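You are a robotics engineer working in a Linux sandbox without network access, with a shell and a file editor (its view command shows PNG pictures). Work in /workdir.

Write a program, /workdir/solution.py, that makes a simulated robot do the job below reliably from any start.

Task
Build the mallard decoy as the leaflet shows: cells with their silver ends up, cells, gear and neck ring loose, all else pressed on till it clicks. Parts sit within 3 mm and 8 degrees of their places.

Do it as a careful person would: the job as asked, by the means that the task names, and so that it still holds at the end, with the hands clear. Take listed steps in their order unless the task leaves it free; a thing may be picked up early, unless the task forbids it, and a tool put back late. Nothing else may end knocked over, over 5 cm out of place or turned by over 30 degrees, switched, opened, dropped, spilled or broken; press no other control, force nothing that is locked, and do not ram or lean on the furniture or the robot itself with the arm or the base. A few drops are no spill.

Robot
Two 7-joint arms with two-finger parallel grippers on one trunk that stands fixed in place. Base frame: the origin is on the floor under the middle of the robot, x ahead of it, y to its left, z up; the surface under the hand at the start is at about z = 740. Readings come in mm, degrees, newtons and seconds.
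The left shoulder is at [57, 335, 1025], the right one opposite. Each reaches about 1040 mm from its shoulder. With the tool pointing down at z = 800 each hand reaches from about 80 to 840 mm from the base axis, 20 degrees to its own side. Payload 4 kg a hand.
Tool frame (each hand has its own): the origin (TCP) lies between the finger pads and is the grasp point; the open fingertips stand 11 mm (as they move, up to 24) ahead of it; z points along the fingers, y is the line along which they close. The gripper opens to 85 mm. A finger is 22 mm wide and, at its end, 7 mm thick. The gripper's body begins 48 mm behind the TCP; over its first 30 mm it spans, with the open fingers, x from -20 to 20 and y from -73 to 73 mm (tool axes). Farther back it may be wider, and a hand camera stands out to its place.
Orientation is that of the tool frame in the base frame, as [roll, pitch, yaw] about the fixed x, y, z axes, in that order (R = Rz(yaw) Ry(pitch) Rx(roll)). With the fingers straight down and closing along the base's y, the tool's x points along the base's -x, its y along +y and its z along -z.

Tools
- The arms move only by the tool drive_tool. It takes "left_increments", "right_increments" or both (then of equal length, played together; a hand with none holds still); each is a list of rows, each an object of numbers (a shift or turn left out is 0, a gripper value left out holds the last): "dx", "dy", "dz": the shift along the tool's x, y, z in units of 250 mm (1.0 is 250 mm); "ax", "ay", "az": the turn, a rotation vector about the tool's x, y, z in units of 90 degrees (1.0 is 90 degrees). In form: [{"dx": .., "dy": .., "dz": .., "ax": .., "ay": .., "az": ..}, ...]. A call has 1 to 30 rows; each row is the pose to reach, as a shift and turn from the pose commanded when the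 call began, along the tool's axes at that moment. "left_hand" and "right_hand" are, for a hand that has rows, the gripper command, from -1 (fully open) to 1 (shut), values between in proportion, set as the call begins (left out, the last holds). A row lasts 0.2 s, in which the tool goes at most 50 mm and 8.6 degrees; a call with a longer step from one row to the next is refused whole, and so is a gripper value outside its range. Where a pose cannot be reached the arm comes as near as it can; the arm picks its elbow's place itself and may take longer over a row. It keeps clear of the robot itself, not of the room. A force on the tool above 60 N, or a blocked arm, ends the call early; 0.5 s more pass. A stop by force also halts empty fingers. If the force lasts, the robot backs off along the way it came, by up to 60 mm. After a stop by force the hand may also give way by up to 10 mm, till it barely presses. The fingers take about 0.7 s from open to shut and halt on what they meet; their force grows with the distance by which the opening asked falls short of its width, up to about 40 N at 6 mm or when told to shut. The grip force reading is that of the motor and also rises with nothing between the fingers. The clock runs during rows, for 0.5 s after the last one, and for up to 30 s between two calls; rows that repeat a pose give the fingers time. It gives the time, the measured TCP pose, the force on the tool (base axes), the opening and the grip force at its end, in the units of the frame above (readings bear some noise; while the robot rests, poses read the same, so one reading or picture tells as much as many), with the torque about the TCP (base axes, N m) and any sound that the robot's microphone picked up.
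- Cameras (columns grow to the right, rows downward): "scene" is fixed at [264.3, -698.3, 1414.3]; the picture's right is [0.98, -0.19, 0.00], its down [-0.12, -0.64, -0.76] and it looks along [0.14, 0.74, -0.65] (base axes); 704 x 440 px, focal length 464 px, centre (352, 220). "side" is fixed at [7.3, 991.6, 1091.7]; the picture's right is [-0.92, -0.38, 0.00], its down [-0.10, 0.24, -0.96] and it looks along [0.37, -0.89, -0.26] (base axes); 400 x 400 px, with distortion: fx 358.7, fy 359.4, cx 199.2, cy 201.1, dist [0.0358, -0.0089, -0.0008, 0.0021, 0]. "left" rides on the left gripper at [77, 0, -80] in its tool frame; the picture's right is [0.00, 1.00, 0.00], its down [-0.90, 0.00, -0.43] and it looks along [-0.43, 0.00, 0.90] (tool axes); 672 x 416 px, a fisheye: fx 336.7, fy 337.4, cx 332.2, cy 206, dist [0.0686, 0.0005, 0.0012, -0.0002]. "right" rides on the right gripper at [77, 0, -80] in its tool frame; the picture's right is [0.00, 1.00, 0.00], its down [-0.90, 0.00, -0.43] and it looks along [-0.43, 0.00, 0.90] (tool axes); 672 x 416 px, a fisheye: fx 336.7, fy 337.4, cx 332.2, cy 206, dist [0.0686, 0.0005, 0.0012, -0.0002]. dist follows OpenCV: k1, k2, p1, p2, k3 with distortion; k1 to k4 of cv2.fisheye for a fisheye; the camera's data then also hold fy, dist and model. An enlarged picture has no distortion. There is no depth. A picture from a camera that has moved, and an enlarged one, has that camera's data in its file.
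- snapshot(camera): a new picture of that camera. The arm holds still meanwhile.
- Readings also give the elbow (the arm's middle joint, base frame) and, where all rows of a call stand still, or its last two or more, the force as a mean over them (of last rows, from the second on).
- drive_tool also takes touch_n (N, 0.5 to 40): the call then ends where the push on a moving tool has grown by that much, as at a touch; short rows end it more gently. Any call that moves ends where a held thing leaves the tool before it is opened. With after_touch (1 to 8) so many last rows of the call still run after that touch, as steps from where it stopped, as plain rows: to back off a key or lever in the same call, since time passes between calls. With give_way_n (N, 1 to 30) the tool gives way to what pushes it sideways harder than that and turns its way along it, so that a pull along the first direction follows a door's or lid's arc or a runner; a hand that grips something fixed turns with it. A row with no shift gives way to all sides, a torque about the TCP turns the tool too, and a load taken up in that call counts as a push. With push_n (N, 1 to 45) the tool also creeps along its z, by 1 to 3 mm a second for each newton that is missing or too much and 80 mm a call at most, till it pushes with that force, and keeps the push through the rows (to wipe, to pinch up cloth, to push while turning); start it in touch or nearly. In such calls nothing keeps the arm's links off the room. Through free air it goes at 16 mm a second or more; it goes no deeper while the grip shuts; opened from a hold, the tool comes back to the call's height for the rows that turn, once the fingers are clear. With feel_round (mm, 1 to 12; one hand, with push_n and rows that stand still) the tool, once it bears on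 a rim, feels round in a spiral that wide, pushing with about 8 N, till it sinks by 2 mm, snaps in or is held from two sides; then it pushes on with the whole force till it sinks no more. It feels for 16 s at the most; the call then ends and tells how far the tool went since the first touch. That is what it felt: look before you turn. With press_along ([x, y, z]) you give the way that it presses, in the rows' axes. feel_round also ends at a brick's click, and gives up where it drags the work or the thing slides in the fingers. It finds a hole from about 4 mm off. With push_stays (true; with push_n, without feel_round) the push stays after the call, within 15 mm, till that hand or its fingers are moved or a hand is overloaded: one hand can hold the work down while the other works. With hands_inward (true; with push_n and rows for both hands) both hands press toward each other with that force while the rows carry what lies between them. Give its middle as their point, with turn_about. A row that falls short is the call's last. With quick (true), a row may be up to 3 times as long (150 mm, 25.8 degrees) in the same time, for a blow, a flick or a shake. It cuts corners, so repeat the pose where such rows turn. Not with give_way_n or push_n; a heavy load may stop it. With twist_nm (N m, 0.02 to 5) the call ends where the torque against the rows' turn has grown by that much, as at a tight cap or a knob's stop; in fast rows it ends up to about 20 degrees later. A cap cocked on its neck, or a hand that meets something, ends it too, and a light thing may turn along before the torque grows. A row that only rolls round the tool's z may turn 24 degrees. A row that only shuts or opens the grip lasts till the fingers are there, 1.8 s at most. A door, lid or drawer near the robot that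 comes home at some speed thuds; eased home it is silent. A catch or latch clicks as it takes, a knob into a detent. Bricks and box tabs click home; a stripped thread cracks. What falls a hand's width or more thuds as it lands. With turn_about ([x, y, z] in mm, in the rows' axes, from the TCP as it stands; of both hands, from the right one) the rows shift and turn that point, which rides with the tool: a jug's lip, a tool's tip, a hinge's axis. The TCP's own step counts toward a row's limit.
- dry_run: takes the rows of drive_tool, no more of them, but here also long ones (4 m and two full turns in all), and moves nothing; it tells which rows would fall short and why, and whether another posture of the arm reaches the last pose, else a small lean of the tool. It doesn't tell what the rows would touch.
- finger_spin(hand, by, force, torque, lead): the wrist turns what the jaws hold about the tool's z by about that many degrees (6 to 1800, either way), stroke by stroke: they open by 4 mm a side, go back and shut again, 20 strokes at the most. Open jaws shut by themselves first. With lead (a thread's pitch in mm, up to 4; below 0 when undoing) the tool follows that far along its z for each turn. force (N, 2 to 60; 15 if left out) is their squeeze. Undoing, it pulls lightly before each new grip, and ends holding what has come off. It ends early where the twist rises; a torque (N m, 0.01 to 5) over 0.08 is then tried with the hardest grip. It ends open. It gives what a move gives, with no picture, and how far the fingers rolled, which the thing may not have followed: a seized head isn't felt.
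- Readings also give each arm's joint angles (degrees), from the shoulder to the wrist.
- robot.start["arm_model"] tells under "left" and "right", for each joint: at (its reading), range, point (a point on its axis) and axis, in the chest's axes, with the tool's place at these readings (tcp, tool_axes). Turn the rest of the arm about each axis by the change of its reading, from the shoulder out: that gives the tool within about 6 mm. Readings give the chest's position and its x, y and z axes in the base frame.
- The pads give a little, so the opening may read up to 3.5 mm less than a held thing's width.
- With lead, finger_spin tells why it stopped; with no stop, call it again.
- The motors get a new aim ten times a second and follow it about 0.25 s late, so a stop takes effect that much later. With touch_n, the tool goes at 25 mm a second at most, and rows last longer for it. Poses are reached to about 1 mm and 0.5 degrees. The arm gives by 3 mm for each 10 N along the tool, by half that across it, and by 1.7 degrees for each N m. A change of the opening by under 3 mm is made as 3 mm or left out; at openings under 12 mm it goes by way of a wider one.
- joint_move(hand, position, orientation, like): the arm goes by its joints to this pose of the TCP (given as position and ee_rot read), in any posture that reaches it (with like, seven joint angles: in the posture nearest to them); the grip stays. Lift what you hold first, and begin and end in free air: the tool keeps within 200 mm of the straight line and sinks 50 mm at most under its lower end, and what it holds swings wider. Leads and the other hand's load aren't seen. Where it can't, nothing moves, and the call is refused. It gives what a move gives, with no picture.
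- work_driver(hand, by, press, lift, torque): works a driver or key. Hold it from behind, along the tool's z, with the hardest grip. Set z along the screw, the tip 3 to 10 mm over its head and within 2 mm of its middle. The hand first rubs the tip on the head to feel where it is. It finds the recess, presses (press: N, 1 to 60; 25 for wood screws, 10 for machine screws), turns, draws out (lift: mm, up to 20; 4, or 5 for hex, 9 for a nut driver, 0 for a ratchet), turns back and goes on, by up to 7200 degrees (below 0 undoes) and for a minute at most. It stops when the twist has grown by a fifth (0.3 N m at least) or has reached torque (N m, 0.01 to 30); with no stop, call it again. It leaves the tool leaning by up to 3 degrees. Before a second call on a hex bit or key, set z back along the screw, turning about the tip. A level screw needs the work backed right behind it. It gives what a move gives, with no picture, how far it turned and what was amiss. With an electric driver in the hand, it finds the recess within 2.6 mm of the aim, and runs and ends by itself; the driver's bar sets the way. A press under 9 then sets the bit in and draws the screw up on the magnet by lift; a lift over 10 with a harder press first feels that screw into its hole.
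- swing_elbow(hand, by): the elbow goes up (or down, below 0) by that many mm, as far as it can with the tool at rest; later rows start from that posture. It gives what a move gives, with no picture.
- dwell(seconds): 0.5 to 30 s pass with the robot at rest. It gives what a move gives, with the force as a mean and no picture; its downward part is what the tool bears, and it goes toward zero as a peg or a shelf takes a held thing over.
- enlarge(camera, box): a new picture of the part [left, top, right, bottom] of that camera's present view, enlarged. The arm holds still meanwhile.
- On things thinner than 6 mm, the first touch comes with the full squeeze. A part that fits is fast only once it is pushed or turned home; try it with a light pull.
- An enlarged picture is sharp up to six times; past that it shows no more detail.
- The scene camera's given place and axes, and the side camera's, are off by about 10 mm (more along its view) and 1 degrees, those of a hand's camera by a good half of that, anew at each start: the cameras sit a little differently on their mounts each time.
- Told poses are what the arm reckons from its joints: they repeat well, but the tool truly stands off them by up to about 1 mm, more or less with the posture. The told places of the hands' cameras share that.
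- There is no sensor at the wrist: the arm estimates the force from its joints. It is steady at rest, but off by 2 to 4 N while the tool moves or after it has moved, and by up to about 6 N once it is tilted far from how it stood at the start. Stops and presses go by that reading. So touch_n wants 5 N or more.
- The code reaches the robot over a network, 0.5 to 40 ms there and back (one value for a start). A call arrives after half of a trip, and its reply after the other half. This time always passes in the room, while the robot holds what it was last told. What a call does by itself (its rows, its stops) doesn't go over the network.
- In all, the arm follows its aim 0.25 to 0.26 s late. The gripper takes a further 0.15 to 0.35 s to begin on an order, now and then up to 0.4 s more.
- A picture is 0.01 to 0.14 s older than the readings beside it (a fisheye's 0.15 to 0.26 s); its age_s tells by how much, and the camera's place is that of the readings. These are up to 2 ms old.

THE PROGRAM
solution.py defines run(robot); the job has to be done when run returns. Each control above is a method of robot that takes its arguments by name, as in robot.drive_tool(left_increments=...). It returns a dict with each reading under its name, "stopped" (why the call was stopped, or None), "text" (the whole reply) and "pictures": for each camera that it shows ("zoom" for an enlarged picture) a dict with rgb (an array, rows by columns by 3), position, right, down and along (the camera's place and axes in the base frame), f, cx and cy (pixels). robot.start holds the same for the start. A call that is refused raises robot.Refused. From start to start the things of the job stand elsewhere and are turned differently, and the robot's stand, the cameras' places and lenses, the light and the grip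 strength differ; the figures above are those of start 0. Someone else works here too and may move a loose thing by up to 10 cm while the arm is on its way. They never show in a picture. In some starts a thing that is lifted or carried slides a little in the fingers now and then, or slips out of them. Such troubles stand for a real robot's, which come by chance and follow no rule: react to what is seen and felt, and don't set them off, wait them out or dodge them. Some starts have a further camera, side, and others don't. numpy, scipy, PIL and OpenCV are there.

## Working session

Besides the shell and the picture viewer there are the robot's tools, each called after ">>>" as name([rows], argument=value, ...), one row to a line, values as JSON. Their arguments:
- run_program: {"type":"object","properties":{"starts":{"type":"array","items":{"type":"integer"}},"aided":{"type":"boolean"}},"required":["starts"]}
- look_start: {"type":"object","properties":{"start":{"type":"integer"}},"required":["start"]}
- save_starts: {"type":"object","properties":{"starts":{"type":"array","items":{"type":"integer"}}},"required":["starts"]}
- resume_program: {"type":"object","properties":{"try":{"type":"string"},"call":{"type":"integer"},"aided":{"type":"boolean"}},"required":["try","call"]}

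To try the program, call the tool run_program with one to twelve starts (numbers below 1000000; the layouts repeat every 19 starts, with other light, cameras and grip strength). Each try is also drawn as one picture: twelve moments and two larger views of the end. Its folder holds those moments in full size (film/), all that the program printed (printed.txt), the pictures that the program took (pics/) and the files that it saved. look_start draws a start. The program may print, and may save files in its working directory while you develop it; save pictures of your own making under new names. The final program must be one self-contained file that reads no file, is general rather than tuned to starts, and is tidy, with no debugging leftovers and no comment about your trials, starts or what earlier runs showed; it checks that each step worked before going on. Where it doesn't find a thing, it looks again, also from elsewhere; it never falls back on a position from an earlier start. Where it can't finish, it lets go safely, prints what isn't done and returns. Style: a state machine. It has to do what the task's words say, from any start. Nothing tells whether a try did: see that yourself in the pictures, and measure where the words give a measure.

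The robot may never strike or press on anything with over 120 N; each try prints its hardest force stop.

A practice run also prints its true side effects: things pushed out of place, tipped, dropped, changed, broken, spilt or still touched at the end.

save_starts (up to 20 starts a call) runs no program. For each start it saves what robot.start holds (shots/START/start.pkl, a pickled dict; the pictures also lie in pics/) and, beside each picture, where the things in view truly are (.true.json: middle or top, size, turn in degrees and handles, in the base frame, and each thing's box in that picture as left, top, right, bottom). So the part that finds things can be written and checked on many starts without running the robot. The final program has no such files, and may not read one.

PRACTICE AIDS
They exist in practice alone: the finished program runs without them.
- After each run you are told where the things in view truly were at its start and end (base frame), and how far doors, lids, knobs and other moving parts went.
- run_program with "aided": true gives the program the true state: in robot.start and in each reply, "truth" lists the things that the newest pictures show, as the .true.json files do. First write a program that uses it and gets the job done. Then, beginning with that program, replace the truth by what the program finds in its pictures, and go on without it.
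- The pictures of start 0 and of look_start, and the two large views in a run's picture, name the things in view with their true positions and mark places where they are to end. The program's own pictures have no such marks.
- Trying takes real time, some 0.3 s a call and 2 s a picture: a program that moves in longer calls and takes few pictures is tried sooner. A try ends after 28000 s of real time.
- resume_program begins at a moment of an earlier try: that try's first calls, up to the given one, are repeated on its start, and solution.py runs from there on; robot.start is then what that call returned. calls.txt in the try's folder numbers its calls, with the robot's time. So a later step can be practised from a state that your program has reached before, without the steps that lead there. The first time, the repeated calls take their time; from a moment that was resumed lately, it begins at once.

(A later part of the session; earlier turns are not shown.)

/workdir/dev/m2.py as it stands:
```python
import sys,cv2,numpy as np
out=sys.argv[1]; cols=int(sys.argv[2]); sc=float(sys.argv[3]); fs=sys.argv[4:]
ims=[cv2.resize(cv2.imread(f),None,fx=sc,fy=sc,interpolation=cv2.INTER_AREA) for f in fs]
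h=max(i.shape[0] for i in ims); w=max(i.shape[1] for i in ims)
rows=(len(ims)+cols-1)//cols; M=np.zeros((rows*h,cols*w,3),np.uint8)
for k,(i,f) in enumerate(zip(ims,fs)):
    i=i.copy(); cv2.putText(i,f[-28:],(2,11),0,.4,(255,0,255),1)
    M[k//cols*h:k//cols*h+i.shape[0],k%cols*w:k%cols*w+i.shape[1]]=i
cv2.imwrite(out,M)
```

```bash
cd /workdir; cat src/40_vision.py; cat dev/exp_lib.py; cat dev/vis.py dev/common.py
```

```text
# ----------------------------------------------------------------------------
# Fitting bodies to the edges in pictures
# ----------------------------------------------------------------------------


class View:
    """A pinhole picture, with the pose of its camera and the things that may hide others."""

    FAINT_EDGE = 0.16
    ORIENTATIONS = 8

    def __init__(self, picture, camera, blockers=()):
        self.rgb = picture["rgb"]
        self.focal, self.middle = picture["f"], np.array([picture["cx"], picture["cy"]]) - 0.5
        self.size = np.array(self.rgb.shape[1::-1])
        self.camera, self.blockers = camera, list(blockers)
        tone = cv2.GaussianBlur(np.sqrt(self.rgb.astype(np.float32) + 8.0), (0, 0), 1.3)
        gx, gy = (cv2.Sobel(tone, -1, *order, scale=1 / 8) for order in ((1, 0), (0, 1)))
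        self.tensor = np.dstack([(gx * gx).sum(2), (gx * gy).sum(2), (gy * gy).sum(2)])
        self.coarse_maps = {}

    def project(self, points):
        local = (points - self.camera[:3, 3]) @ self.camera[:3, :3]
        return self.focal * local[..., :2] / np.maximum(local[..., 2:], 1.0) + self.middle

    def onto_level(self, pixels, z):
        """Where the rays of pixels meet the level z."""
        flat = (np.asarray(pixels, float) - self.middle) / self.focal
        rays = flat @ self.camera[:3, :2].T + self.camera[:3, 2]
        return self.camera[:3, 3] + rays * (z - self.camera[2, 3]) / np.minimum(rays[..., 2:], -0.05)

    def scale(self, point):
        """Pixels per millimetre at a point."""
        return self.focal / max((point - self.camera[:3, 3]) @ self.camera[:3, 2], 30.0)

    def frames(self, pixels, border=4.0):
        return ((pixels > border) & (pixels < self.size - 1 - border)).all(-1)

    def hidden(self, points, margin=1.0):
        hidden = np.zeros(len(points), bool)
        for body, place in self.blockers:
            into = inverse(place)
            hidden |= body.hides(apply(into, self.camera[:3, 3]), apply(into, points), margin)
        return hidden

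    @staticmethod
    def across(tensor, nx, ny):
        """The squared contrast of edges that face the way (nx, ny)."""
        along = tensor[..., 0] * nx * nx + 2 * tensor[..., 1] * nx * ny + tensor[..., 2] * ny * ny
        return np.maximum(4 * along - 3 * (tensor[..., 0] + tensor[..., 2]), 0.0)

    def coarse_edges(self, cell):
        """Edge evidence for each orientation, on a grid of cells that many pixels wide."""
        if cell not in self.coarse_maps:
            maps = []
            for t in np.arange(self.ORIENTATIONS) * np.pi / self.ORIENTATIONS:
                contrast = self.across(self.tensor, np.float32(math.cos(t)), np.float32(math.sin(t)))
                evidence = cv2.dilate(contrast / (contrast + np.float32(4 * self.FAINT_EDGE ** 2)),
                                      np.ones((cell | 1, cell | 1), np.uint8))[::cell, ::cell]
                maps.append(np.pad(cv2.GaussianBlur(evidence, (3, 3), 0.7), 1, constant_values=0.1))
            self.coarse_maps[cell] = np.array(maps)
        return self.coarse_maps[cell]

    def edges_near(self, pixels, normals, reach, keep=5):
        """Offsets and strengths of the edges that cross each normal within reach pixels."""
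        steps = np.arange(-reach - 1, reach + 2, dtype=np.float32)
        grid = (pixels[:, None] + steps[:, None] * normals[:, None]).astype(np.float32)
        tensor = cv2.remap(self.tensor, grid, None, cv2.INTER_LINEAR)
        contrast = np.sqrt(self.across(tensor, normals[:, :1], normals[:, 1:]))
        before, here, after = contrast[:, :-2], contrast[:, 1:-1], contrast[:, 2:]
        strength = np.where((here > before) & (here >= after), here ** 2 / (here ** 2 + self.FAINT_EDGE ** 2), 0.0)
        offsets = steps[1:-1] + 0.5 * (before - after) / np.minimum(before - 2 * here + after, -1e-6)
        best = np.argsort(-strength * (1.0 - 0.5 * np.abs(steps[1:-1]) / reach), 1)[:, :keep]
        return np.take_along_axis(offsets, best, 1), np.take_along_axis(strength, best, 1)


def trace(view, body, place, count, framed=True):
    """About count points on the visible edges of a body, and the edges' normals in the picture.

    Also gives the share of the edges that is neither hidden by other things nor out of the picture.
    """
    vertices = apply(place, body.vertices)
    pixels = view.project(vertices)
    loops = [loop[cv2.convexHull(pixels[loop].astype(np.float32), returnPoints=False)[:, 0]]
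             for loop in body.outlines] + body.lines
    starts, ends = np.concatenate(loops), np.concatenate([np.roll(loop, -1) for loop in loops])
    chords = pixels[ends] - pixels[starts]
    lengths = np.linalg.norm(chords, axis=1)
    reached = np.cumsum(lengths)
    marks = (np.arange(count) + 0.5) * reached[-1] / count
    side = np.searchsorted(reached, marks)
    back = ((reached[side] - marks) / lengths[side])[:, None]
    points = vertices[ends[side]] * (1 - back) + vertices[starts[side]] * back
    into = inverse(place)
    own = ~body.hides(apply(into, view.camera[:3, 3]), apply(into, points))
    seen = own & ~view.hidden(points) & (view.frames(view.project(points)) | (not framed))
    normals = unit(chords[side] @ [[0.0, 1.0], [-1.0, 0.0]])
    if TRACE_HOOK: TRACE_HOOK[:] = [starts[side][seen], ends[side][seen], back[seen]]
    return points[seen], normals[seen], seen.sum() / max(own.sum(), 1)


TRACE_HOOK = []


def search(view, body, guess, axes, span, keep=3):
    """The best poses on a grid round the guess: span gives the shifts and turns along the axes."""
    scale = view.scale(apply(guess, body.centre))
    cell = int(max(3.0, scale * max(1.0, body.radius / 30.0, max(span[:3]) / 14.0)))
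    maps, step = view.coarse_edges(cell), cell / scale
    arm = body.radius + np.linalg.norm(apply(guess, body.centre) - axes[:3, 3])
    pitches = [step] * 3 + [math.degrees(1.5 * step / arm)] * 3
    ranges = [np.linspace(-s, s, 2 * math.ceil(s / p - 0.3) + 1) if s > 0.3 * p else np.zeros(1)
              for s, p in zip(span, pitches)]
    shifts = np.stack(np.meshgrid(*ranges[:3]), -1).reshape(-1, 3) @ axes[:3, :3].T
    found = []
    for twist in np.stack(np.meshgrid(*ranges[3:]), -1).reshape(-1, 3):
        place = axes @ from_step(np.r_[0.0, 0.0, 0.0, twist]) @ inverse(axes) @ guess
        points, normals, _ = trace(view, body, place, int(60 + 25 * len(body.lines) ** 0.8), framed=False)
        if len(points) < 10:
            continue
        kinds = np.rint(np.arctan2(normals[:, 1], normals[:, 0]) / np.pi * len(maps)).astype(int) % len(maps)
        cells = np.rint(view.project(points + shifts[:, None]) / cell).astype(int) + 1
        cells = np.clip(cells, 0, np.array(maps.shape[:0:-1]) - 1)
        merit = maps[kinds, cells[..., 1], cells[..., 0]].mean(1)
        found.append((merit.max(), shift(*shifts[merit.argmax()]) @ place))
    best = []
    for _, place in sorted(found, key=lambda f: -f[0]):
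        if len(best) < keep and all(gap(place, other)[1] > 2.5 * pitches[3] for other in best):
            best.append(place)
    return best, step


class Fit:
    """A body's pose, how well the pictures bear it out (0 to 1), and how much of it they show."""

    def __init__(self, place, support=0.0, share=0.0, information=None):
        self.place, self.support, self.share, self.information = place, support, share, information


def refine(views, body, place, axes, spread, reach=2.0, prior=None, count=400):
    """Pulls a pose onto the edges within reach mm; spread is the prior's width along the axes."""
    prior = place if prior is None else prior
    stiffness = np.diag(1.0 / np.maximum(spread, 1e-3) ** 2)
    noise = max(0.12, 0.9 / views[0].scale(apply(place, body.centre)))
    for width in (max(reach, 3 * noise), max(reach / 3, 2 * noise), 2 * noise):
        rows, offsets, strengths, shares = [], [], [], []
        for view in views:
            points, normals, share = trace(view, body, place, count)
            shares.append(share)
            if len(points) == 0:
                continue
            scale, pixels = view.scale(apply(place, body.centre)), view.project(points)
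            moves = [axes[:3, k] for k in range(3)]
            moves += [np.cross(axes[:3, k], points - axes[:3, 3]) * np.pi / 180 for k in range(3)]
            rows.append(np.stack([((view.project(points + 0.01 * m) - pixels) * normals).sum(1)
                                  for m in moves], 1) / (0.01 * scale))
            near, strength = view.edges_near(pixels, normals, math.ceil(2 * width * scale) + 2)
            offsets.append(near / scale)
            strengths.append(strength)
        if sum(len(r) for r in rows) < 12:
            return Fit(place)
        rows, offsets, strengths = np.vstack(rows), np.vstack(offsets), np.vstack(strengths)
        strayed = to_step(inverse(axes) @ place @ inverse(prior) @ axes)
        step = np.zeros(6)
        for sigma in np.geomspace(width, max(width / 3, noise), 8):
            match = strengths * np.exp(-0.5 * ((offsets - (rows @ step)[:, None]) / sigma) ** 2)
            weights = match / (match.sum(1, keepdims=True) + 0.15) * 30.0 / (count * noise ** 2)
            information = rows.T @ (rows * weights.sum(1)[:, None])
            step = np.linalg.solve(information + stiffness, rows.T @ (weights * offsets).sum(1) - stiffness @ strayed)
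        place = axes @ from_step(step) @ inverse(axes) @ place
    misfit = (offsets - (rows @ step)[:, None]) / max(0.3, 1.5 * noise)
    return Fit(place, (strengths * np.exp(-0.5 * misfit ** 2)).max(1).mean(), max(shares), information)


import pickle
np.set_printoptions(precision=2,suppress=True,linewidth=200)
MOUNT = pose(np.array([[0,1,0],[-0.9035,0,-0.4285],[-0.4285,0,0.9035]]).T, [77,0,-80])
DOWN = turn(X,180)
class XArm:
    def __init__(s, robot, h):
        s.r=robot; s.h=h; d=robot.start
        s.kin=Kinematics(d['arm_model'][h],pose(np.array(d['chest axes']).T,d['chest position']))
        s.upd(d); s.aim=s.T.copy(); s.cam=dict(d['pictures'][h])
    def upd(s,r,tag=None):
        h=s.h; s.last=r
        s.T=pose(Rotation.from_euler('xyz',r[h+'_ee_rot'],degrees=True).as_matrix(),r[h+'_position']); s.q=np.array(r[h+'_joint angles'])
        if tag: print(tag,h,r['clock'],r[h+'_position'],'err',to_step(inverse(s.aim)@s.T),'F',r[h+'_contact_force'],'w',r[h+'_gripper_width'],r[h+'_grip_force'],r['stopped'],{k:v for k,v in r.items() if not(k.startswith(('left_','right_','chest','left joints','right joints')) or k in('text','truth','pictures','clock','stopped'))} or '')
    def jm(s,T):
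        q,c=s.kin.solve(T); c=c[0]+np.abs(q[0]-s.q).max(1)/200
        if not np.isfinite(c.min()): print('no IK',T[:3,3]); return False
        q=q[0,c.argmin()]
        n=max(1,math.ceil(np.abs(q-s.q)[:6].max()/40)); q0=s.q.copy()
        for i in range(1,n):
            qi=q0+(q-q0)*i/n; Ti=s.kin.forward(qi[None])[0][0]
            try: s.upd(s.r.joint_move(hand=s.h,position=Ti[:3,3].tolist(),orientation=Rotation.from_matrix(Ti[:3,:3]).as_euler('xyz',degrees=True).tolist(),like=qi.tolist())); s.aim=Ti
            except s.r.Refused as e: print('REFUSED via',e,s.q,qi); return False
        try: r=s.r.joint_move(hand=s.h,position=T[:3,3].tolist(),orientation=Rotation.from_matrix(T[:3,:3]).as_euler('xyz',degrees=True).tolist(),like=q.tolist())
        except s.r.Refused as e: print('REFUSED',e,s.q,q); return False
        s.aim=T.copy(); s.upd(r,'jm'); return True
    def go(s,T,step=20,grip=None,hold=0,tag='go',**kw):
        d=to_step(inverse(s.aim)@T); n=max(1,math.ceil(np.linalg.norm(d[:3])/step),math.ceil(np.linalg.norm(d[3:])/8))
        rows=[dict(zip(('dx','dy','dz','ax','ay','az'),map(float,d*min(i,n)/n/[250,250,250,90,90,90]))) for i in range(1,n+1+hold)]
        a={s.h+'_increments':rows}
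        if grip is not None: a[s.h+'_hand']=float(np.clip(1-grip/42.5,-1,1))
        r=s.r.drive_tool(**a,**kw); s.aim=T.copy(); s.upd(r,tag)
        if r['stopped'] or 'push_n' in kw: s.aim=s.T.copy()
        return r
    def grip(s,w): return s.go(s.aim,grip=w,tag='grip')
    def zoom(s,P,rad,name):
        if getattr(s,'still',None) is not s.last: s.upd(s.r.dwell(seconds=0.5)); s.still=s.last
        C=s.T@MOUNT; x,y,z=apply(inverse(C),P); c=s.cam
        r=np.hypot(x,y); th=np.arctan2(r,z); k=c['dist']; td=th*(1+k[0]*th**2+k[1]*th**4)/max(r,1e-9)
        u,v=c['cx']+c['f']*x*td,c['cy']+c['fy']*y*td; w=rad/np.linalg.norm([x,y,z])*c['f']
        box=[int(max(0,u-w)),int(max(0,v-w)),int(min(672,u+w)),int(min(416,v+w))]
        r=s.r.enlarge(camera=s.h,box=box); p=r['pictures']['zoom']
        cv2.imwrite(name+'.png',p['rgb'][...,::-1]); pickle.dump(dict(p,T=s.T,box=box,truth=r.get('truth'),hand=s.h,width=s.last[s.h+'_gripper_width']),open(name+'.pkl','wb'))
    def look(s,P,along,dist,right=None):
        best=None
        for roll in ([0] if right is not None else range(0,360,15)):
            C=frame(np.cross(along,right) if right is not None else (np.cross(along,Y) if abs(unit(along)[1])<.9 else np.cross(along,X)),along,np.asarray(P)-unit(along)*dist)@turn(Z,roll)
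            T=C@inverse(MOUNT); q,c=s.kin.solve(T); c=(c[0]+np.abs(q[0]-s.q).max(1)/200).min()+2*T[2,2]
            if best is None or c<best[0]: best=(c,T)
        return s.jm(best[1])
def truth_of(r):
    tr={}
    for t in r['truth']: tr.setdefault(t['name'],t)
    return tr
import sys; sys.path.insert(0,'/workdir/dev')
from common import *
globals().update(load_src(int(os.environ.get('UPTO',49))))
np.set_printoptions(precision=2,suppress=True,linewidth=200)
NOM = np.array([77,0,-80.])
def cam_of(p,fix=np.eye(4)):
    R=np.column_stack([p['right'],p['down'],p['along']]); u,_,vt=np.linalg.svd(R); R=u@vt
    return pose(R,apply(p['T'],NOM))@fix
def loadview(f,fix=np.eye(4)):
    p=pickle.load(open(f,'rb')); v=View(p,cam_of(p,fix)); v.p=p; v.name=f; return v
def overlay(view,items,n=1500,z=1.5,crop=False):
    im=cv2.resize(view.rgb[...,::-1],None,fx=z,fy=z,interpolation=cv2.INTER_CUBIC); allp=[]
    for body,place in items:
        pts,nm,_=trace(view,body,place,n)
        for u,v in (view.project(pts)+.5)*z-.5:
            cv2.circle(im,(int(round(u)),int(round(v))),0,(255,0,255),-1); allp.append((u,v))
    if crop and allp:
        a=np.array(allp); c=(a.min(0)+a.max(0))/2; r=(a.max(0)-a.min(0)).max()/2+15
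        im=cv2.getRectSubPix(im,(int(2*r),int(2*r)),tuple(c))
    return im
def sheet(ims,out,cols=3,size=620):
    ims=[cv2.resize(i,(size,size),interpolation=cv2.INTER_AREA) if i.shape[0]!=size else i for i in ims]
    while len(ims)%cols: ims.append(np.zeros_like(ims[0]))
    cv2.imwrite(out,np.vstack([np.hstack(ims[i:i+cols]) for i in range(0,len(ims),cols)]))
import glob, pickle, json, time, os, sys
def load_src(upto=99):
    ns={}
    for f in sorted(glob.glob('/workdir/src/*.py')):
        if int(os.path.basename(f)[:2])<=upto:
            exec(compile(open(f).read(),f,'exec'),ns)
    return ns
```

View /workdir/start0/pics/000_scene.png

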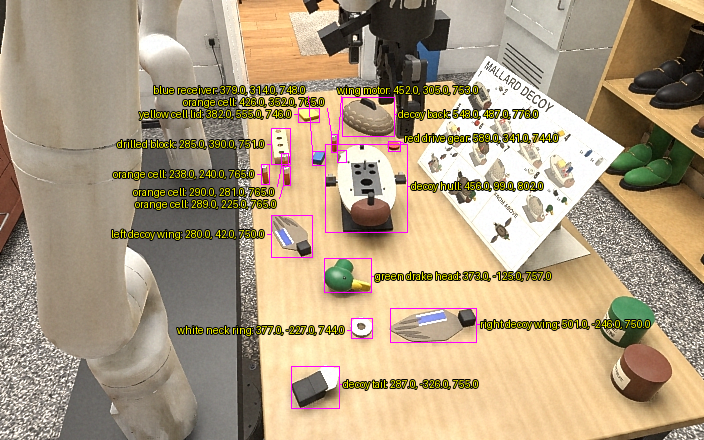

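```bash
cd /workdir; cat dev/fit_hull.py dev/fit_parts.py dev/fit_parts2.py dev/layouts.py; ls start0/pics; cat start0/pics/000_left.json; ls runs/009_start3 | head -80; ls view | head -100
```

```text
from bundle import *
P0=dict(da=130,db=62,pw=2.1,pl0=-49,pl1=77,plw=30,cx0=-35,cx1=-9,cy=16,cr=7.6,postx=-22,postr=3,posth=113,mx=28,mr=13.5,rx=62,ra=8.4,rb=13.4,
 pinx0=-49,pinx1=57,piny=35,pinr=2.5,pinh=92,tx=-108,th=5,ttop=97,tch=1.5,nx=119,nr=7,ntop=125,wy=77,wx=4,wh=5,wtop=94,wch=1.5,wb=12,wb1=82,wb0=70,ba=85,bb=55,bh=8,bx=0,
 brx=117,bra=29,brb=41,brc=30,brz=82,brlat=40,brlow=-50,bowl=45,D=85)
def make(p):
    g=type('o',(),p); D=g.D
    bowl=egg(g.da,g.db,g.bowl,(0,0,D),-90,0,48,g.pw)
    solids=[rod(g.postr,D,g.posth,(g.postx,0),1.2),peg(g.th,D,g.ttop,(g.tx,0),g.tch),rod(g.nr,100,g.ntop,(g.nx,0),1.2),brick(g.ba,g.bb,0,g.bh,(g.bx,0),2.5),bowl,
        egg(g.bra,g.brb,g.brc,(g.brx,0,g.brz),g.brlow,g.brlat)]
    solids+=[rod(g.pinr,D,g.pinh,(x,sy*g.piny),1.2) for x in(g.pinx0,g.pinx1) for sy in(1,-1)]
    for s in(1,-1): solids+=[peg(g.wh,g.wb1,g.wtop,(g.wx,s*g.wy),g.wch),brick(g.wb,g.wb,g.wb0,g.wb1,(g.wx,s*g.wy),2)]
    lines=[oval(g.da,g.db,D,sides=48,power=g.pw),oblong((g.pl1-g.pl0)/2,g.plw,D,((g.pl1+g.pl0)/2,0)),circle(g.mr,D,(g.mx,0)),oblong(g.ra,g.rb,D,(g.rx,0))]
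    lines+=[circle(g.cr,D,(x,s*g.cy)) for x in(g.cx0,g.cx1) for s in(1,-1)]
    return solids,lines
if __name__=='__main__':
    H=shift(480,-31,740)@turn(Z,-90)@shift(-12,0,0)
    vs=stations(sorted(glob.glob('runs/008_start3/h*.pkl')))
    P,T,m,s=bundle(make,P0,vs,H,H@shift(0,0,85),(5,5,1,0,0,1),fixed=('D',),mount=np.array([0,0,7,0,0,0.]),widths=(5,4,3,3,2,2,1.5,1.5,1,1,.7,.7,.5,.4,.3,.25,.2,.2))
    print(s); pickle.dump((P,T,m),open('dev/hull.pkl','wb'))
    B=Body(*make(P)); al=[v for v in vs if 'all' in v.name]
    sheet([overlay(al[i],[(B,T)],crop=True,n=3000) for i in(0,2,4,5,6,8)],'view/m1.png')
from bundle import *
o=lambda p:type('o',(),p)
ML=np.array([0.67,-4.71,3.76,.25,.21,-.13])
def cell(p):
    g=o(p); return [rod(g.r,0,g.h,top=g.ch,bottom=g.ch),rod(g.nr,g.h,g.nh,top=.3)],[circle(g.r+.02,g.band),circle(g.r,g.h-g.ch)]
def gear(p):
    g=o(p); return [],[cog(20,g.root,g.tip,g.h),circle(g.r1,g.h)],[rod(g.root-.3,0,g.h)]
def ring(p):
    g=o(p); return [rod(g.r,0,g.h,top=g.ch,bottom=g.ch)],[circle(g.r1,g.h),circle(g.r-g.ch,g.h)]
def lid(p):
    g=o(p); return [brick(g.a,g.b,0,g.h,edge=g.e,corner=g.c)],[]
def motor(p):
    g=o(p); return [rod(g.r,0,g.h,top=g.c2,bottom=g.ch),rod(g.sr,g.h,g.sh,top=g.sc)],[circle(g.r,g.ch),circle(g.r,g.h-g.c2)]
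def receiver(p):
    g=o(p); return [brick(g.a,g.b,0,g.h,edge=g.e),egg(g.r,g.r,g.r,(0,0,g.z),sides=12)],[]
def back(p):
    g=o(p)
    t=np.radians(np.linspace(0,88,12))
    dome=np.vstack([oval(g.a*np.cos(u)**(2/g.q),g.b*np.cos(u)**(2/g.q),g.h*np.sin(u)**(2/g.q),sides=40,power=g.pw) for u in t])
    handle=apply(turn(X,90),slab([(-g.x0,44),(g.x0,44),(g.x1,g.top-g.e),(-g.x1,g.top-g.e)],g.t,g.e))
    return [dome,handle],[]
def head(p):
    g=o(p)
    bill=apply(shift(g.bx,0,g.bz)@turn(Y,g.ba),brick(g.bl,g.bw,-g.bt,g.bt,edge=2.5,corner=g.bc))
    bump=apply(shift(g.ux,0,g.uz)@turn(Y,g.ua),egg(g.ul,g.uw,g.ut,(0,0,0),sides=12))
    return [rod(g.r,0,32),egg(g.a,g.b,g.c,(g.x,0,g.z)),bill,bump]+[egg(g.er,g.er,g.er,(g.ex,s*g.ey,g.ez),sides=12) for s in(1,-1)],[circle(g.hr,0)]
def tail(p):
    g=o(p)
    wedge=apply(turn(X,90),slab([(g.w0,g.e),(g.w0,g.h-g.e),(g.w1,g.z1),(g.w2,g.z2)],2*g.b,g.e))
    fan=apply(shift(g.fx,0,g.fz)@turn(Y,g.fa),slab([(12,g.f0),(0,g.f1),(-g.fl,g.f2),(-g.fl,-g.f2),(0,-g.f1),(12,-g.f0)],g.ft,1.2))
    return [brick(g.a,g.b,0,g.h,edge=g.e),wedge,fan],[]
def wing(p,s=1):
    g=o(p)
    plate=slab([(g.x0,g.y0),(g.x1,g.y1),(g.x2,g.y2),(g.x3,g.y3),(g.x4,g.y4),(g.x5,g.y5),(g.x6,g.y6),(g.x7,g.y7)],g.t,1)+[0,0,g.z]
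    zt=g.z+g.t/2+.05; L=[oblong(a,(g.s1-g.s0)/2,zt,(g.sx,(g.s1+g.s0)/2)) for a in(g.sa,g.sb)]
    return [q*[1,s,1] for q in(brick(g.a,g.a,0,g.h,edge=g.e),plate)],[q*[1,s,1] for q in L]
tr={}
for t in pickle.load(open('shots/3/pics/000_scene.true.json','rb')) if 0 else json.load(open('shots/3/pics/000_scene.true.json'))['things']: tr.setdefault(t['name'].split()[-1] if 'wing' not in t['name'].split()[-1] else t['name'].split()[0],t)
def at(n): t=tr[n]; return shift(t['centre'][0],t['centre'][1],740)@turn(Z,t['yaw'])
S={
'cell':(cell,dict(r=7,h=48.5,ch=.5,nr=2.6,nh=50,band=33),np.eye(4),0,()),
'gear':(gear,dict(root=15.5,tip=16.5,h=9,r1=4.3),np.eye(4),9,()),
'lid':(lid,dict(a=24.5,b=27.5,h=13,e=2,c=4),np.eye(4),0,()),
'motor':(motor,dict(r=13,h=38,ch=1.5,c2=.3,sr=3,sh=50,sc=1),shift(0,0,13)@turn(Y,90)@shift(0,0,-25),180,()),
'receiver':(receiver,dict(a=8,b=13,h=38,e=1.2,r=2.5,z=38),shift(0,0,8)@turn(Y,90)@shift(0,0,-20),180,()),
'back':(back,dict(a=88,b=55,h=53,q=2.5,pw=2.4,x0=30,x1=18,top=73,t=12,e=2),np.eye(4),0,()),
'ring':(ring,dict(r=18.5,h=9,ch=.5,r1=8.7),np.eye(4),0,()),
'head':(head,dict(r=18,a=30.5,b=21.5,c=24,x=4,z=41,bx=46,bz=33,ba=14,bl=20,bw=9.5,bt=3.3,bc=7,ux=36,uz=38,ua=25,ul=15,uw=9,ut=7,er=3.3,ex=18,ey=17,ez=48,hr=8.5),shift(-24.5,32.5,19.5)@turn(X,84),0,()),
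'tail':(tail,dict(a=14,b=17,h=21,e=1.5,w0=-13,w1=-34,z1=27,w2=-32,z2=10,fx=-41,fz=22,fa=15,f0=14,f1=19.5,fl=19,f2=2,ft=3),shift(22,0,0),0,()),
'left':(wing,dict(a=12,h=21,e=2,x0=-13,y0=13,x1=-35,y1=32,x2=-36,y2=94,x3=-20,y3=138,x4=-13,y4=139,x5=15,y5=114,x6=29,y6=55,x7=14,y7=13,t=3,z=1.5,sx=-21,sa=8.3,sb=11.5,s0=34,s1=88),shift(0,-63,0),0,()),
}
def init(name,vs,m):
    mk,P,rest,span,fx=S[name]; B=Body(*mk(P)); T=at(name)@rest
    for v in vs: v.camera=v.cam0@from_step(m)
    ax=pose(position=apply(T,B.centre)); c,st=search(vs[1],B,T,ax,(8,8,0,0,0,max(span,6)),4)
    fs=[refine(vs,B,t,ax,(5,5,.5,0,0,5),st) for t in c]; f=max(fs,key=lambda f:f.support)
    c,st=search(vs[0],B,T,ax,(10,10,0,0,0,max(span,6)),4)
    f=max([refine(vs[:1],B,t,ax,(5,5,.01,0,0,5),st) for t in c],key=lambda f:f.support); ax=pose(position=apply(f.place,B.centre))
    for v in vs[1:]:
        c,st=search(v,B,f.place,ax,(12,12,0,0,0,0),1); r=refine([v],B,c[0],ax,(5,5,.01,0,0,0),st)
        v.cam0=f.place@inverse(r.place)@v.cam0
    return f.place,ax
if __name__=='__main__':
    ims=[]; MR=np.zeros(6)
    for name in sys.argv[1:]:
        mk,P,rest,span,fx=S[name]; vs=stations([f'runs/004_start3/{name}{i}.pkl' for i in range(4)])
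        if name=='receiver': del vs[2]
        left=name in('cell','gear','lid','motor','receiver','back'); m=ML if left else MR
        print('==',name); T,ax=init(name,vs,m)
        w=(1,.7,.5,.4,.3,.2,.2,.15,.15) if name not in('head','tail','left','back') else (2,2,1.5,1.5,1,1,.7,.7,.5,.5,.3,.3,.2,.2)
        sp=(5,5,.3,0,0,5) if name!='head' else (5,5,3,5,5,5)
        P,T,m2,s=bundle(mk,P,vs,T,ax,sp,fixed=fx,mount=m,mount_sd=(.3,.3,.3,.03,.03,.03) ,widths=w,gsd=.7,station_sd=(2,2,1,.1,.1,.1))
        print('in truth frame',to_step(inverse(at(name))@T))
        pass
        B=Body(*mk(P)); ims+=[overlay(v,[(B,T)],crop=True,n=700) for v in (vs*2)[:4]]
        pickle.dump((P,T),open(f'dev/fit_{name}.pkl','wb'))
    sheet(ims,'view/m1.png',4,min(480,1900*4//len(ims)))
from fit_parts import *
import fit_hull
D='runs/009_start3/'
if not os.path.exists('dev/mr2.pkl'):
    P,T,m=pickle.load(open('dev/hull2.pkl','rb')); B=Body(*fit_hull.make(P)); vs=stations(sorted(glob.glob(D+'hull?.pkl')))
    P,T,MR,s=bundle(fit_hull.make,P,vs,T,T@shift(0,0,85),(2,2,.5,0,0,.3),fixed=tuple(P)[1:],widths=(6,5,4,3,2,1.5,1,.7,.5,.3,.2)); pickle.dump(MR,open('dev/mr2.pkl','wb'))
MR=pickle.load(open('dev/mr2.pkl','rb'))
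def tail(p):
    g=o(p)
    wedge=apply(turn(X,90),slab([(g.w0,g.e),(g.w0,g.h-g.e),(g.w1,g.z1),(g.w2,g.z2),(g.w3,g.e)],2*g.b,g.e))
    fan=apply(shift(g.fx,0,g.fz)@turn(Y,g.fa),slab([(12,g.f0),(0,g.f1),(-g.fl,g.f2),(-g.fl,-g.f2),(0,-g.f1),(12,-g.f0)],g.ft,1.2))
    return [brick(g.a,g.b,0,g.h,edge=g.e),wedge,fan],[]
FIX=dict(cell=dict(nh=50,r=7),gear=dict(h=9),lid=dict(a=24.5,b=27.5,e=2),motor=dict(sh=50,r=13),receiver=dict(a=8,b=13,e=1.2),ring=dict(ch=.4),tail=dict(b=17,e=1.4),left=dict(a=12,e=1.5),head={},back=dict(t=12))
ims=[]
for name in sys.argv[1:]:
    mk=S[name][0]; P,T=pickle.load(open(f'dev/fit_{name}.pkl','rb')); P.update(FIX[name])
    if name=='tail': mk=tail; P.update(w3=-25,w2=-33,z2=12)
    if name=='left': P.update(sa=8.3,sb=11.5,sx=-22,z=1.5,t=3)
    if name=='ring': P.update(r=18.4,h=9,r1=7.5)
    if name=='receiver': P.update(h=38,z=38)
    if name=='lid': P.update(h=13)
    m=ML if name in('cell','gear','lid','motor','receiver','back') else MR
    vs=stations(sorted(glob.glob(D+name+'?.pkl'))); B=Body(*mk(P))
    for v in vs: v.camera=v.cam0@from_step(m)
    ax=pose(position=apply(T,B.centre)); c,st=search(vs[0],B,T,ax,(10,10,0,0,0,9),3)
    T=max([refine(vs,B,t,ax,(5,5,.01 if name!='head' else 3,0,0,5),st) for t in c],key=lambda f:f.support).place
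    print('==',name,len(vs)); w=(1.5,1,1,.7,.7,.5,.5,.4,.3,.3,.2,.2,.15,.15)
    P,T,m2,s=bundle(mk,P,vs,T,ax,(5,5,.01,0,0,5) if name!='head' else (5,5,3,5,5,5),fixed=tuple(FIX[name]),mount=m,mount_sd=(.2,.2,.2,.02,.02,.02),widths=w,gsd=.5,station_sd=(.5,.5,.5,.03,.03,.03))
    print('in truth frame',to_step(inverse(at(name))@T)); B=Body(*mk(P)); print('bbox',B.points.min(0),B.points.max(0),'lowest',apply(T,B.points)[:,2].min())
    ims+=[overlay(v,[(B,T)],crop=True,n=900,z=.8) for v in (vs*2)[1:5]]
    pickle.dump((P,T),open(f'dev/fit2_{name}.pkl','wb'))
sheet(ims,'view/m1.png',4,min(480,1900*4//len(ims)))
import json,glob,pickle
for s in range(19):
    th={}
    d=pickle.load(open(f'shots/{s}/start.pkl','rb'))
    print('== start',s, list(d['pictures']), d['left_position'],d['left_ee_rot'],d['right_position'],d['right_ee_rot'],d['chest position'], d['pictures']['scene']['position'], d['pictures']['scene']['along'],d['pictures']['scene']['f'])
    t=json.load(open(f'shots/{s}/pics/000_scene.true.json'))['things']
    for x in t:
        print('  ',x['name'][:18].ljust(18),[int(v) for v in x['centre']],[int(v) for v in x['size']],int(x['yaw']),x['tilt'],x['foot_top_z'], {k:v for k,v in x.items() if k not in('name','centre','size','yaw','tilt','foot_top_z','box')} or '')
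000_left.json
000_left.png
000_right.json
000_right.png
000_scene.json
000_scene.png
000_side.json
000_side.png
{"position": [380.5, 293.9, 1110.5], "right": [0.0013, 1.0, -0.0011], "down": [0.9034, -0.0007, 0.4286], "along": [0.4286, -0.0015, -0.9034], "f": 336.7, "cx": 332.2, "cy": 206.0, "fy": 337.4, "dist": [0.0686, 0.0005, 0.0012, -0.0002], "model": "fisheye", "age_s": 0.168}back0.pkl
back0.png
back1.pkl
back1.png
back2.pkl
back2.png
back3.pkl
back3.png
calls.txt
cell0.pkl
cell0.png
cell1.pkl
cell1.png
film
film.png
gear0.pkl
gear0.png
gear1.pkl
gear1.png
gear2.pkl
gear2.png
hand_flat16.pkl
hand_flat16.png
hand_flat16.tool
hand_flat50.pkl
hand_flat50.png
hand_flat50.tool
hand_flat85.pkl
hand_flat85.png
hand_flat85.tool
hand_flatall.pkl
hand_flatall.png
hand_flatall.tool
hand_side16.pkl
hand_side16.png
hand_side16.tool
hand_side50.pkl
hand_side50.png
hand_side50.tool
hand_side85.pkl
hand_side85.png
hand_side85.tool
hand_sideall.pkl
hand_sideall.png
hand_sideall.tool
head0.pkl
head0.png
head1.pkl
head1.png
head2.pkl
head2.png
head3.pkl
head3.png
head4.pkl
head4.png
hull0.pkl
hull0.png
hull1.pkl
hull1.png
hull2.pkl
hull2.png
hull3.pkl
hull3.png
hull4.pkl
hull4.png
hull5.pkl
hull5.png
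left0.pkl
left0.png
left1.pkl
left1.png
left2.pkl
left2.png
left3.pkl
left3.png
lid0.pkl
lid0.png
lid1.pkl
lid1.png
lid2.pkl
a.png
b.png
c.png
m1.png
raw
scenes0.png
scenes1.png
scenes2.png
```

```bash
cd /workdir; python3 dev/m2.py view/a.png 5 0.55 runs/009_start3/{hull0,hull2,back1,cell1,gear1,lid1,motor1,receiver1,ring1,head0,head2,tail1,tail2,left1,left2}.png; ls runs/00[2-7]* | head -150 | tr '\n' ' '; ls pics | head
```

```text
runs/002_start1: calls.txt film film.png pics printed.txt solution.py  runs/003_start1: calls.txt film film.png hull_all.pkl hull_all.png hull_obl0.pkl hull_obl0.png hull_obl1.pkl hull_obl1.png hull_obl2.pkl hull_obl2.png hull_obl3.pkl hull_obl3.png hull_obl_all.pkl hull_obl_all.png hull_oblw.pkl hull_oblw.png hull_top0.pkl hull_top0.png hull_top1.pkl hull_top1.png hull_top2.pkl hull_top2.png hull_top3.pkl hull_top3.png hull_w0.pkl hull_w0.png hull_w1.pkl hull_w1.png leaf0.pkl leaf0.png leaf1.pkl leaf1.png leaf2.pkl leaf2.png leaf3.pkl leaf3.png leaf4.pkl leaf4.png pics printed.txt solution.py  runs/004_start3: back0.pkl back0.png back1.pkl back1.png back2.pkl back2.png back3.pkl back3.png calls.txt cell0.pkl cell0.png cell1.pkl cell1.png cell2.pkl cell2.png cell3.pkl cell3.png film film.png gear0.pkl gear0.png gear1.pkl gear1.png gear2.pkl gear2.png gear3.pkl gear3.png head0.pkl head0.png head1.pkl head1.png head2.pkl head2.png head3.pkl head3.png left0.pkl left0.png left1.pkl left1.png left2.pkl left2.png left3.pkl left3.png lid0.pkl lid0.png lid1.pkl lid1.png lid2.pkl lid2.png lid3.pkl lid3.png motor0.pkl motor0.png motor1.pkl motor1.png motor2.pkl motor2.png motor3.pkl motor3.png pics printed.txt receiver0.pkl receiver0.png receiver1.pkl receiver1.png receiver2.pkl receiver2.png receiver3.pkl receiver3.png right0.pkl right0.png right1.pkl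 right1.png right2.pkl right2.png right3.pkl right3.png ring0.pkl ring0.png ring1.pkl ring1.png ring2.pkl ring2.png ring3.pkl ring3.png solution.py tail0.pkl tail0.png tail1.pkl tail1.png tail2.pkl tail2.png tail3.pkl tail3.png truth.pkl  runs/005_start3: 
```

View /workdir/view/a.png

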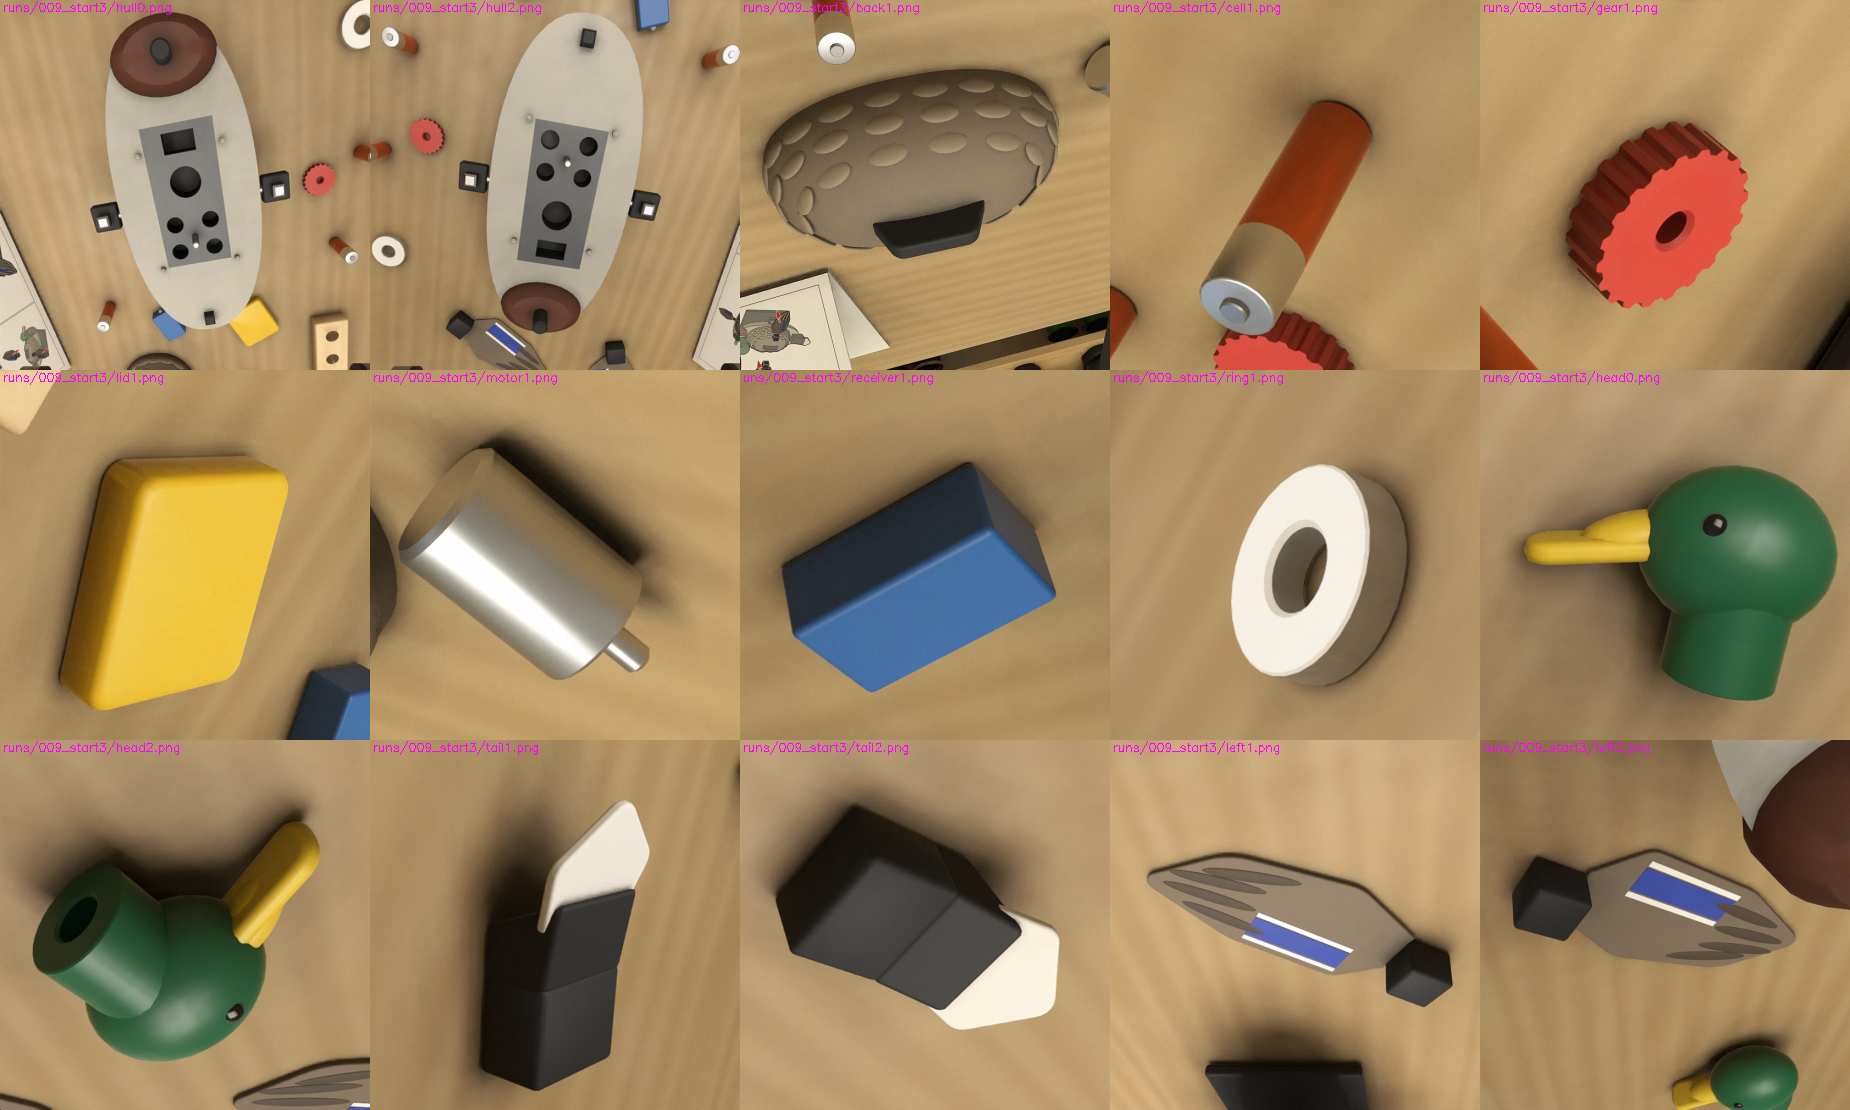

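```bash
cd /workdir; python3 dev/m2.py view/a.png 3 0.95 runs/003_start1/leaf{0,1,2,3,4}.png; python3 dev/layouts.py | head -80
```

```text
== start 0 ['scene', 'right', 'left', 'side'] [456.7, 294.3, 1031.8] [-180.0, -0.1, 179.9] [425.1, -173.4, 1127.4] [-180.0, -0.1, -179.9] [0.0, -0.3, 1024.8] [ 264.3 -698.3 1414.3] [ 0.1438  0.7448 -0.6516] 463.6
   decoy hull         [456, 99, 802] [272, 178, 125] -98 0 [740.0, 865.0] 
   orange cell        [290, 281, 765] [14, 14, 50] 25 0 [740.0, 790.0] 
   orange cell        [426, 352, 765] [14, 14, 50] -170 0 [740.0, 790.0] 
   orange cell        [238, 240, 765] [14, 14, 50] 133 0 [740.0, 790.0] 
   orange cell        [289, 225, 765] [14, 14, 50] 78 0 [740.0, 790.0] 
   red drive gear     [589, 341, 744] [33, 33, 9] -112 0 [740.0, 749.0] 
   white neck ring    [377, -227, 744] [37, 37, 9] -9 0 [740.0, 749.0] 
   yellow cell lid    [382, 555, 746] [49, 55, 13] 18 0 [740.0, 753.0] 
   wing motor         [452, 305, 753] [26, 26, 50] 31 90 [740.0, 766.0] 
   blue receiver      [379, 314, 748] [16, 26, 40] -114 90 [740.0, 756.0] 
   decoy back         [548, 487, 776] [178, 112, 73] 121 0 [740.0, 813.0] 
   green drake head   [373, -125, 757] [92, 43, 64] -33 84 [725.0, 790.0] 
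   decoy tail         [287, -326, 755] [74, 41, 29] -164 0 [740.0, 769.0] 
   left decoy wing    [280, 42, 750] [65, 150, 21] 17 0 [740.0, 761.0] 
   right decoy wing   [501, -246, 750] [65, 150, 21] -87 0 [740.0, 761.0] 
   drilled block      [285, 390, 751] [150, 40, 22] -90 0 [740.0, 762.0] 
== start 1 ['scene', 'right', 'left', 'side'] [541.0, 52.6, 1103.6] [180.0, 0.0, -180.0] [423.3, -424.8, 1074.7] [-180.0, 0.0, -180.0] [0.1, -0.1, 1024.7] [-718.  1527.  2134.3] [ 0.4784 -0.6677 -0.5704] 604.4
   decoy hull         [350, -63, 802] [272, 178, 125] -42 0 [740.0, 865.0] 
   orange cell        [455, 210, 765] [14, 14, 50] -69 0 [740.0, 790.0] 
   orange cell        [503, 198, 765] [14, 14, 50] 118 0 [740.0, 790.0] 
   orange cell        [421, 196, 765] [14, 14, 50] -28 0 [740.0, 790.0] 
   orange cell        [353, 300, 765] [14, 14, 50] 120 0 [740.0, 790.0] 
   red drive gear     [605, -32, 744] [33, 33, 9] 123 0 [740.0, 749.0] 
   white neck ring    [430, -492, 744] [37, 37, 9] 46 0 [740.0, 749.0] 
   yellow cell lid    [274, 447, 746] [49, 55, 13] 76 0 [740.0, 753.0] 
   wing motor         [384, 375, 753] [26, 26, 50] -123 90 [740.0, 766.0] 
   blue receiver      [356, 159, 748] [16, 26, 40] -161 90 [740.0, 756.0] 
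   decoy back         [499, 343, 776] [178, 112, 73] 76 0 [740.0, 813.0] 
   green drake head   [601, -156, 757] [92, 43, 64] 82 84 [725.0, 790.0] 
   decoy tail         [338, -550, 755] [74, 41, 29] 11 0 [740.0, 769.0] 
   left decoy wing    [415, -329, 750] [65, 150, 21] 173 0 [740.0, 761.0] 
   right decoy wing   [580, -390, 750] [65, 150, 21] 22 0 [740.0, 761.0] 
   leaflet            [782, -26, 873] [420, 193, 265] -91 0 [740.0, 1005.0] 
== start 2 ['scene', 'right', 'left', 'side'] [374.1, 39.0, 1049.9] [-179.9, 0.0, -180.0] [508.1, -427.8, 1075.6] [180.0, 0.1, -179.9] [0.0, -0.1, 1024.9] [ 346.7  538.6 1715.2] [ 0.1728 -0.4795 -0.8604] 424.2
   decoy hull         [619, -184, 802] [272, 178, 125] 179 0 [740.0, 865.0] 
   orange cell        [612, 32, 765] [14, 14, 50] 51 0 [740.0, 790.0] 
   orange cell        [525, 194, 765] [14, 14, 50] 136 0 [740.0, 790.0] 
   orange cell        [633, -60, 765] [14, 14, 50] 106 0 [740.0, 790.0] 
   orange cell        [546, 107, 765] [14, 14, 50] -71 0 [740.0, 790.0] 
   red drive gear     [448, 404, 744] [33, 33, 9] -113 0 [740.0, 749.0] 
   white neck ring    [534, -37, 744] [37, 37, 9] 96 0 [740.0, 749.0] 
   yellow cell lid    [579, 432, 746] [49, 55, 13] -50 0 [740.0, 753.0] 
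   wing motor         [500, 278, 753] [26, 26, 50] -104 90 [740.0, 766.0] 
   blue receiver      [479, 50, 748] [16, 26, 40] 47 90 [740.0, 756.0] 
   decoy back         [665, 206, 776] [178, 112, 73] 68 0 [740.0, 813.0] 
   green drake head   [456, -394, 757] [92, 43, 64] 122 84 [725.0, 790.0] 
   decoy tail         [625, -559, 755] [74, 41, 29] -33 0 [740.0, 769.0] 
   left decoy wing    [601, -372, 750] [65, 150, 21] 178 0 [740.0, 761.0] 
   right decoy wing   [849, -298, 750] [65, 150, 21] 40 0 [740.0, 761.0] 
   drilled block      [435, 190, 751] [150, 40, 22] -90 0 [740.0, 762.0] 
== start 3 ['scene', 'right', 'left', 'side'] [372.1, 55.5, 1137.1] [-180.0, 0.0, -179.9] [456.8, -354.6, 1063.6] [-180.0, 0.1, -179.9] [0.2, 0.1, 1024.9] [ 190.7  788.3 1406.7] [ 0.268  -0.7647 -0.586 ] 507.2
   decoy hull         [480, -31, 802] [272, 178, 125] -90 0 [740.0, 865.0] 
   orange cell        [323, 69, 765] [14, 14, 50] 105 0 [740.0, 790.0] 
   orange cell        [603, 104, 765] [14, 14, 50] -73 0 [740.0, 790.0] 
   orange cell        [297, -28, 765] [14, 14, 50] 176 0 [740.0, 790.0] 
   orange cell        [455, 259, 765] [14, 14, 50] 82 0 [740.0, 790.0] 
   red drive gear     [341, -8, 744] [33, 33, 9] -174 0 [740.0, 749.0] 
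   white neck ring    [300, -141, 744] [37, 37, 9] 17 0 [740.0, 749.0] 
   yellow cell lid    [430, 157, 746] [49, 55, 13] 25 0 [740.0, 753.0] 
   wing motor         [549, 406, 753] [26, 26, 50] 49 90 [740.0, 766.0] 
   blue receiver      [534, 138, 748] [16, 26, 40] 111 90 [740.0, 756.0] 
   decoy back         [571, 275, 776] [178, 112, 73] -95 0 [740.0, 813.0] 
   green drake head   [481, -424, 757] [92, 43, 64] -161 84 [725.0, 790.0] 
   decoy tail         [344, -514, 755] [74, 41, 29] -72 0 [740.0, 769.0] 
   left decoy wing    [440, -260, 750] [65, 150, 21] -126 0 [740.0, 761.0] 
   right decoy wing   [604, -298, 750] [65, 150, 21] 15 0 [740.0, 761.0] 
   drilled block      [335, 240, 751] [150, 40, 22] -90 0 [740.0, 762.0] 
== start 4 ['scene', 'right', 'left', 'side'] [410.6, 356.7, 1127.6] [-180.0, 0.0, -179.9] [374.7, -30.1, 1040.6] [180.0, 0.0, -179.9] [-0.1, -0.1, 1024.7] [  57.7  878.9 1437. ] [ 0.4546 -0.5984 -0.6597] 551.9
   decoy hull         [563, 171, 802] [272, 178, 125] -3 0 [740.0, 865.0] 
   orange cell        [318, 380, 765] [14, 14, 50] 45 0 [740.0, 790.0] 
   orange cell        [645, 289, 765] [14, 14, 50] 3 0 [740.0, 790.0] 
   orange cell        [481, 519, 765] [14, 14, 50] 60 0 [740.0, 790.0] 
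   orange cell        [464, 449, 765] [14, 14, 50] -111 0 [740.0, 790.0] 
   red drive gear     [447, 368, 744] [33, 33, 9] -98 0 [740.0, 749.0] 
   white neck ring    [348, -17, 744] [37, 37, 9] 94 0 [740.0, 749.0] 
   yellow cell lid    [365, 537, 746] [49, 55, 13] -42 0 [740.0, 753.0] 
   wing motor         [440, 582, 753] [26, 26, 50] 111 90 [740.0, 766.0] 
   blue receiver      [623, 516, 748] [16, 26, 40] -119 90 [740.0, 756.0] 
   decoy back         [627, 396, 776] [178, 112, 73] 173 0 [740.0, 813.0] Traceback (most recent call last):
  File "/workdir/dev/layouts.py", line 8, in <module>
    print('  ',x['name'][:18].ljust(18),[int(v) for v in x['centre']],[int(v) for v in x['size']],int(x['yaw']),x['tilt'],x['foot_top_z'], {k:v for k,v in x.items() if k not in('name','centre','size','yaw','tilt','foot_top_z','box')} or '')
    ~~~~~^^^^^^^^^^^^^^^^^^^^^^^^^^^^^^^^^^^^^^^^^^^^^^^^^^^^^^^^^^^^^^^^^^^^^^^^^^^^^^^^^^^^^^^^^^^^^^^^^^^^^^^^^^^^^^^^^^^^^^^^^^^^^^^^^^^^^^^^^^^^^^^^^^^^^^^^^^^^^^^^^^^^^^^^^^^^^^^^^^^^^^^^^^^^^^^^^^^^^^^^^^^^^^^^^^^^^^^^^^^^^^^^^^^^^^^
BrokenPipeError: [Errno 32] Broken pipe
```

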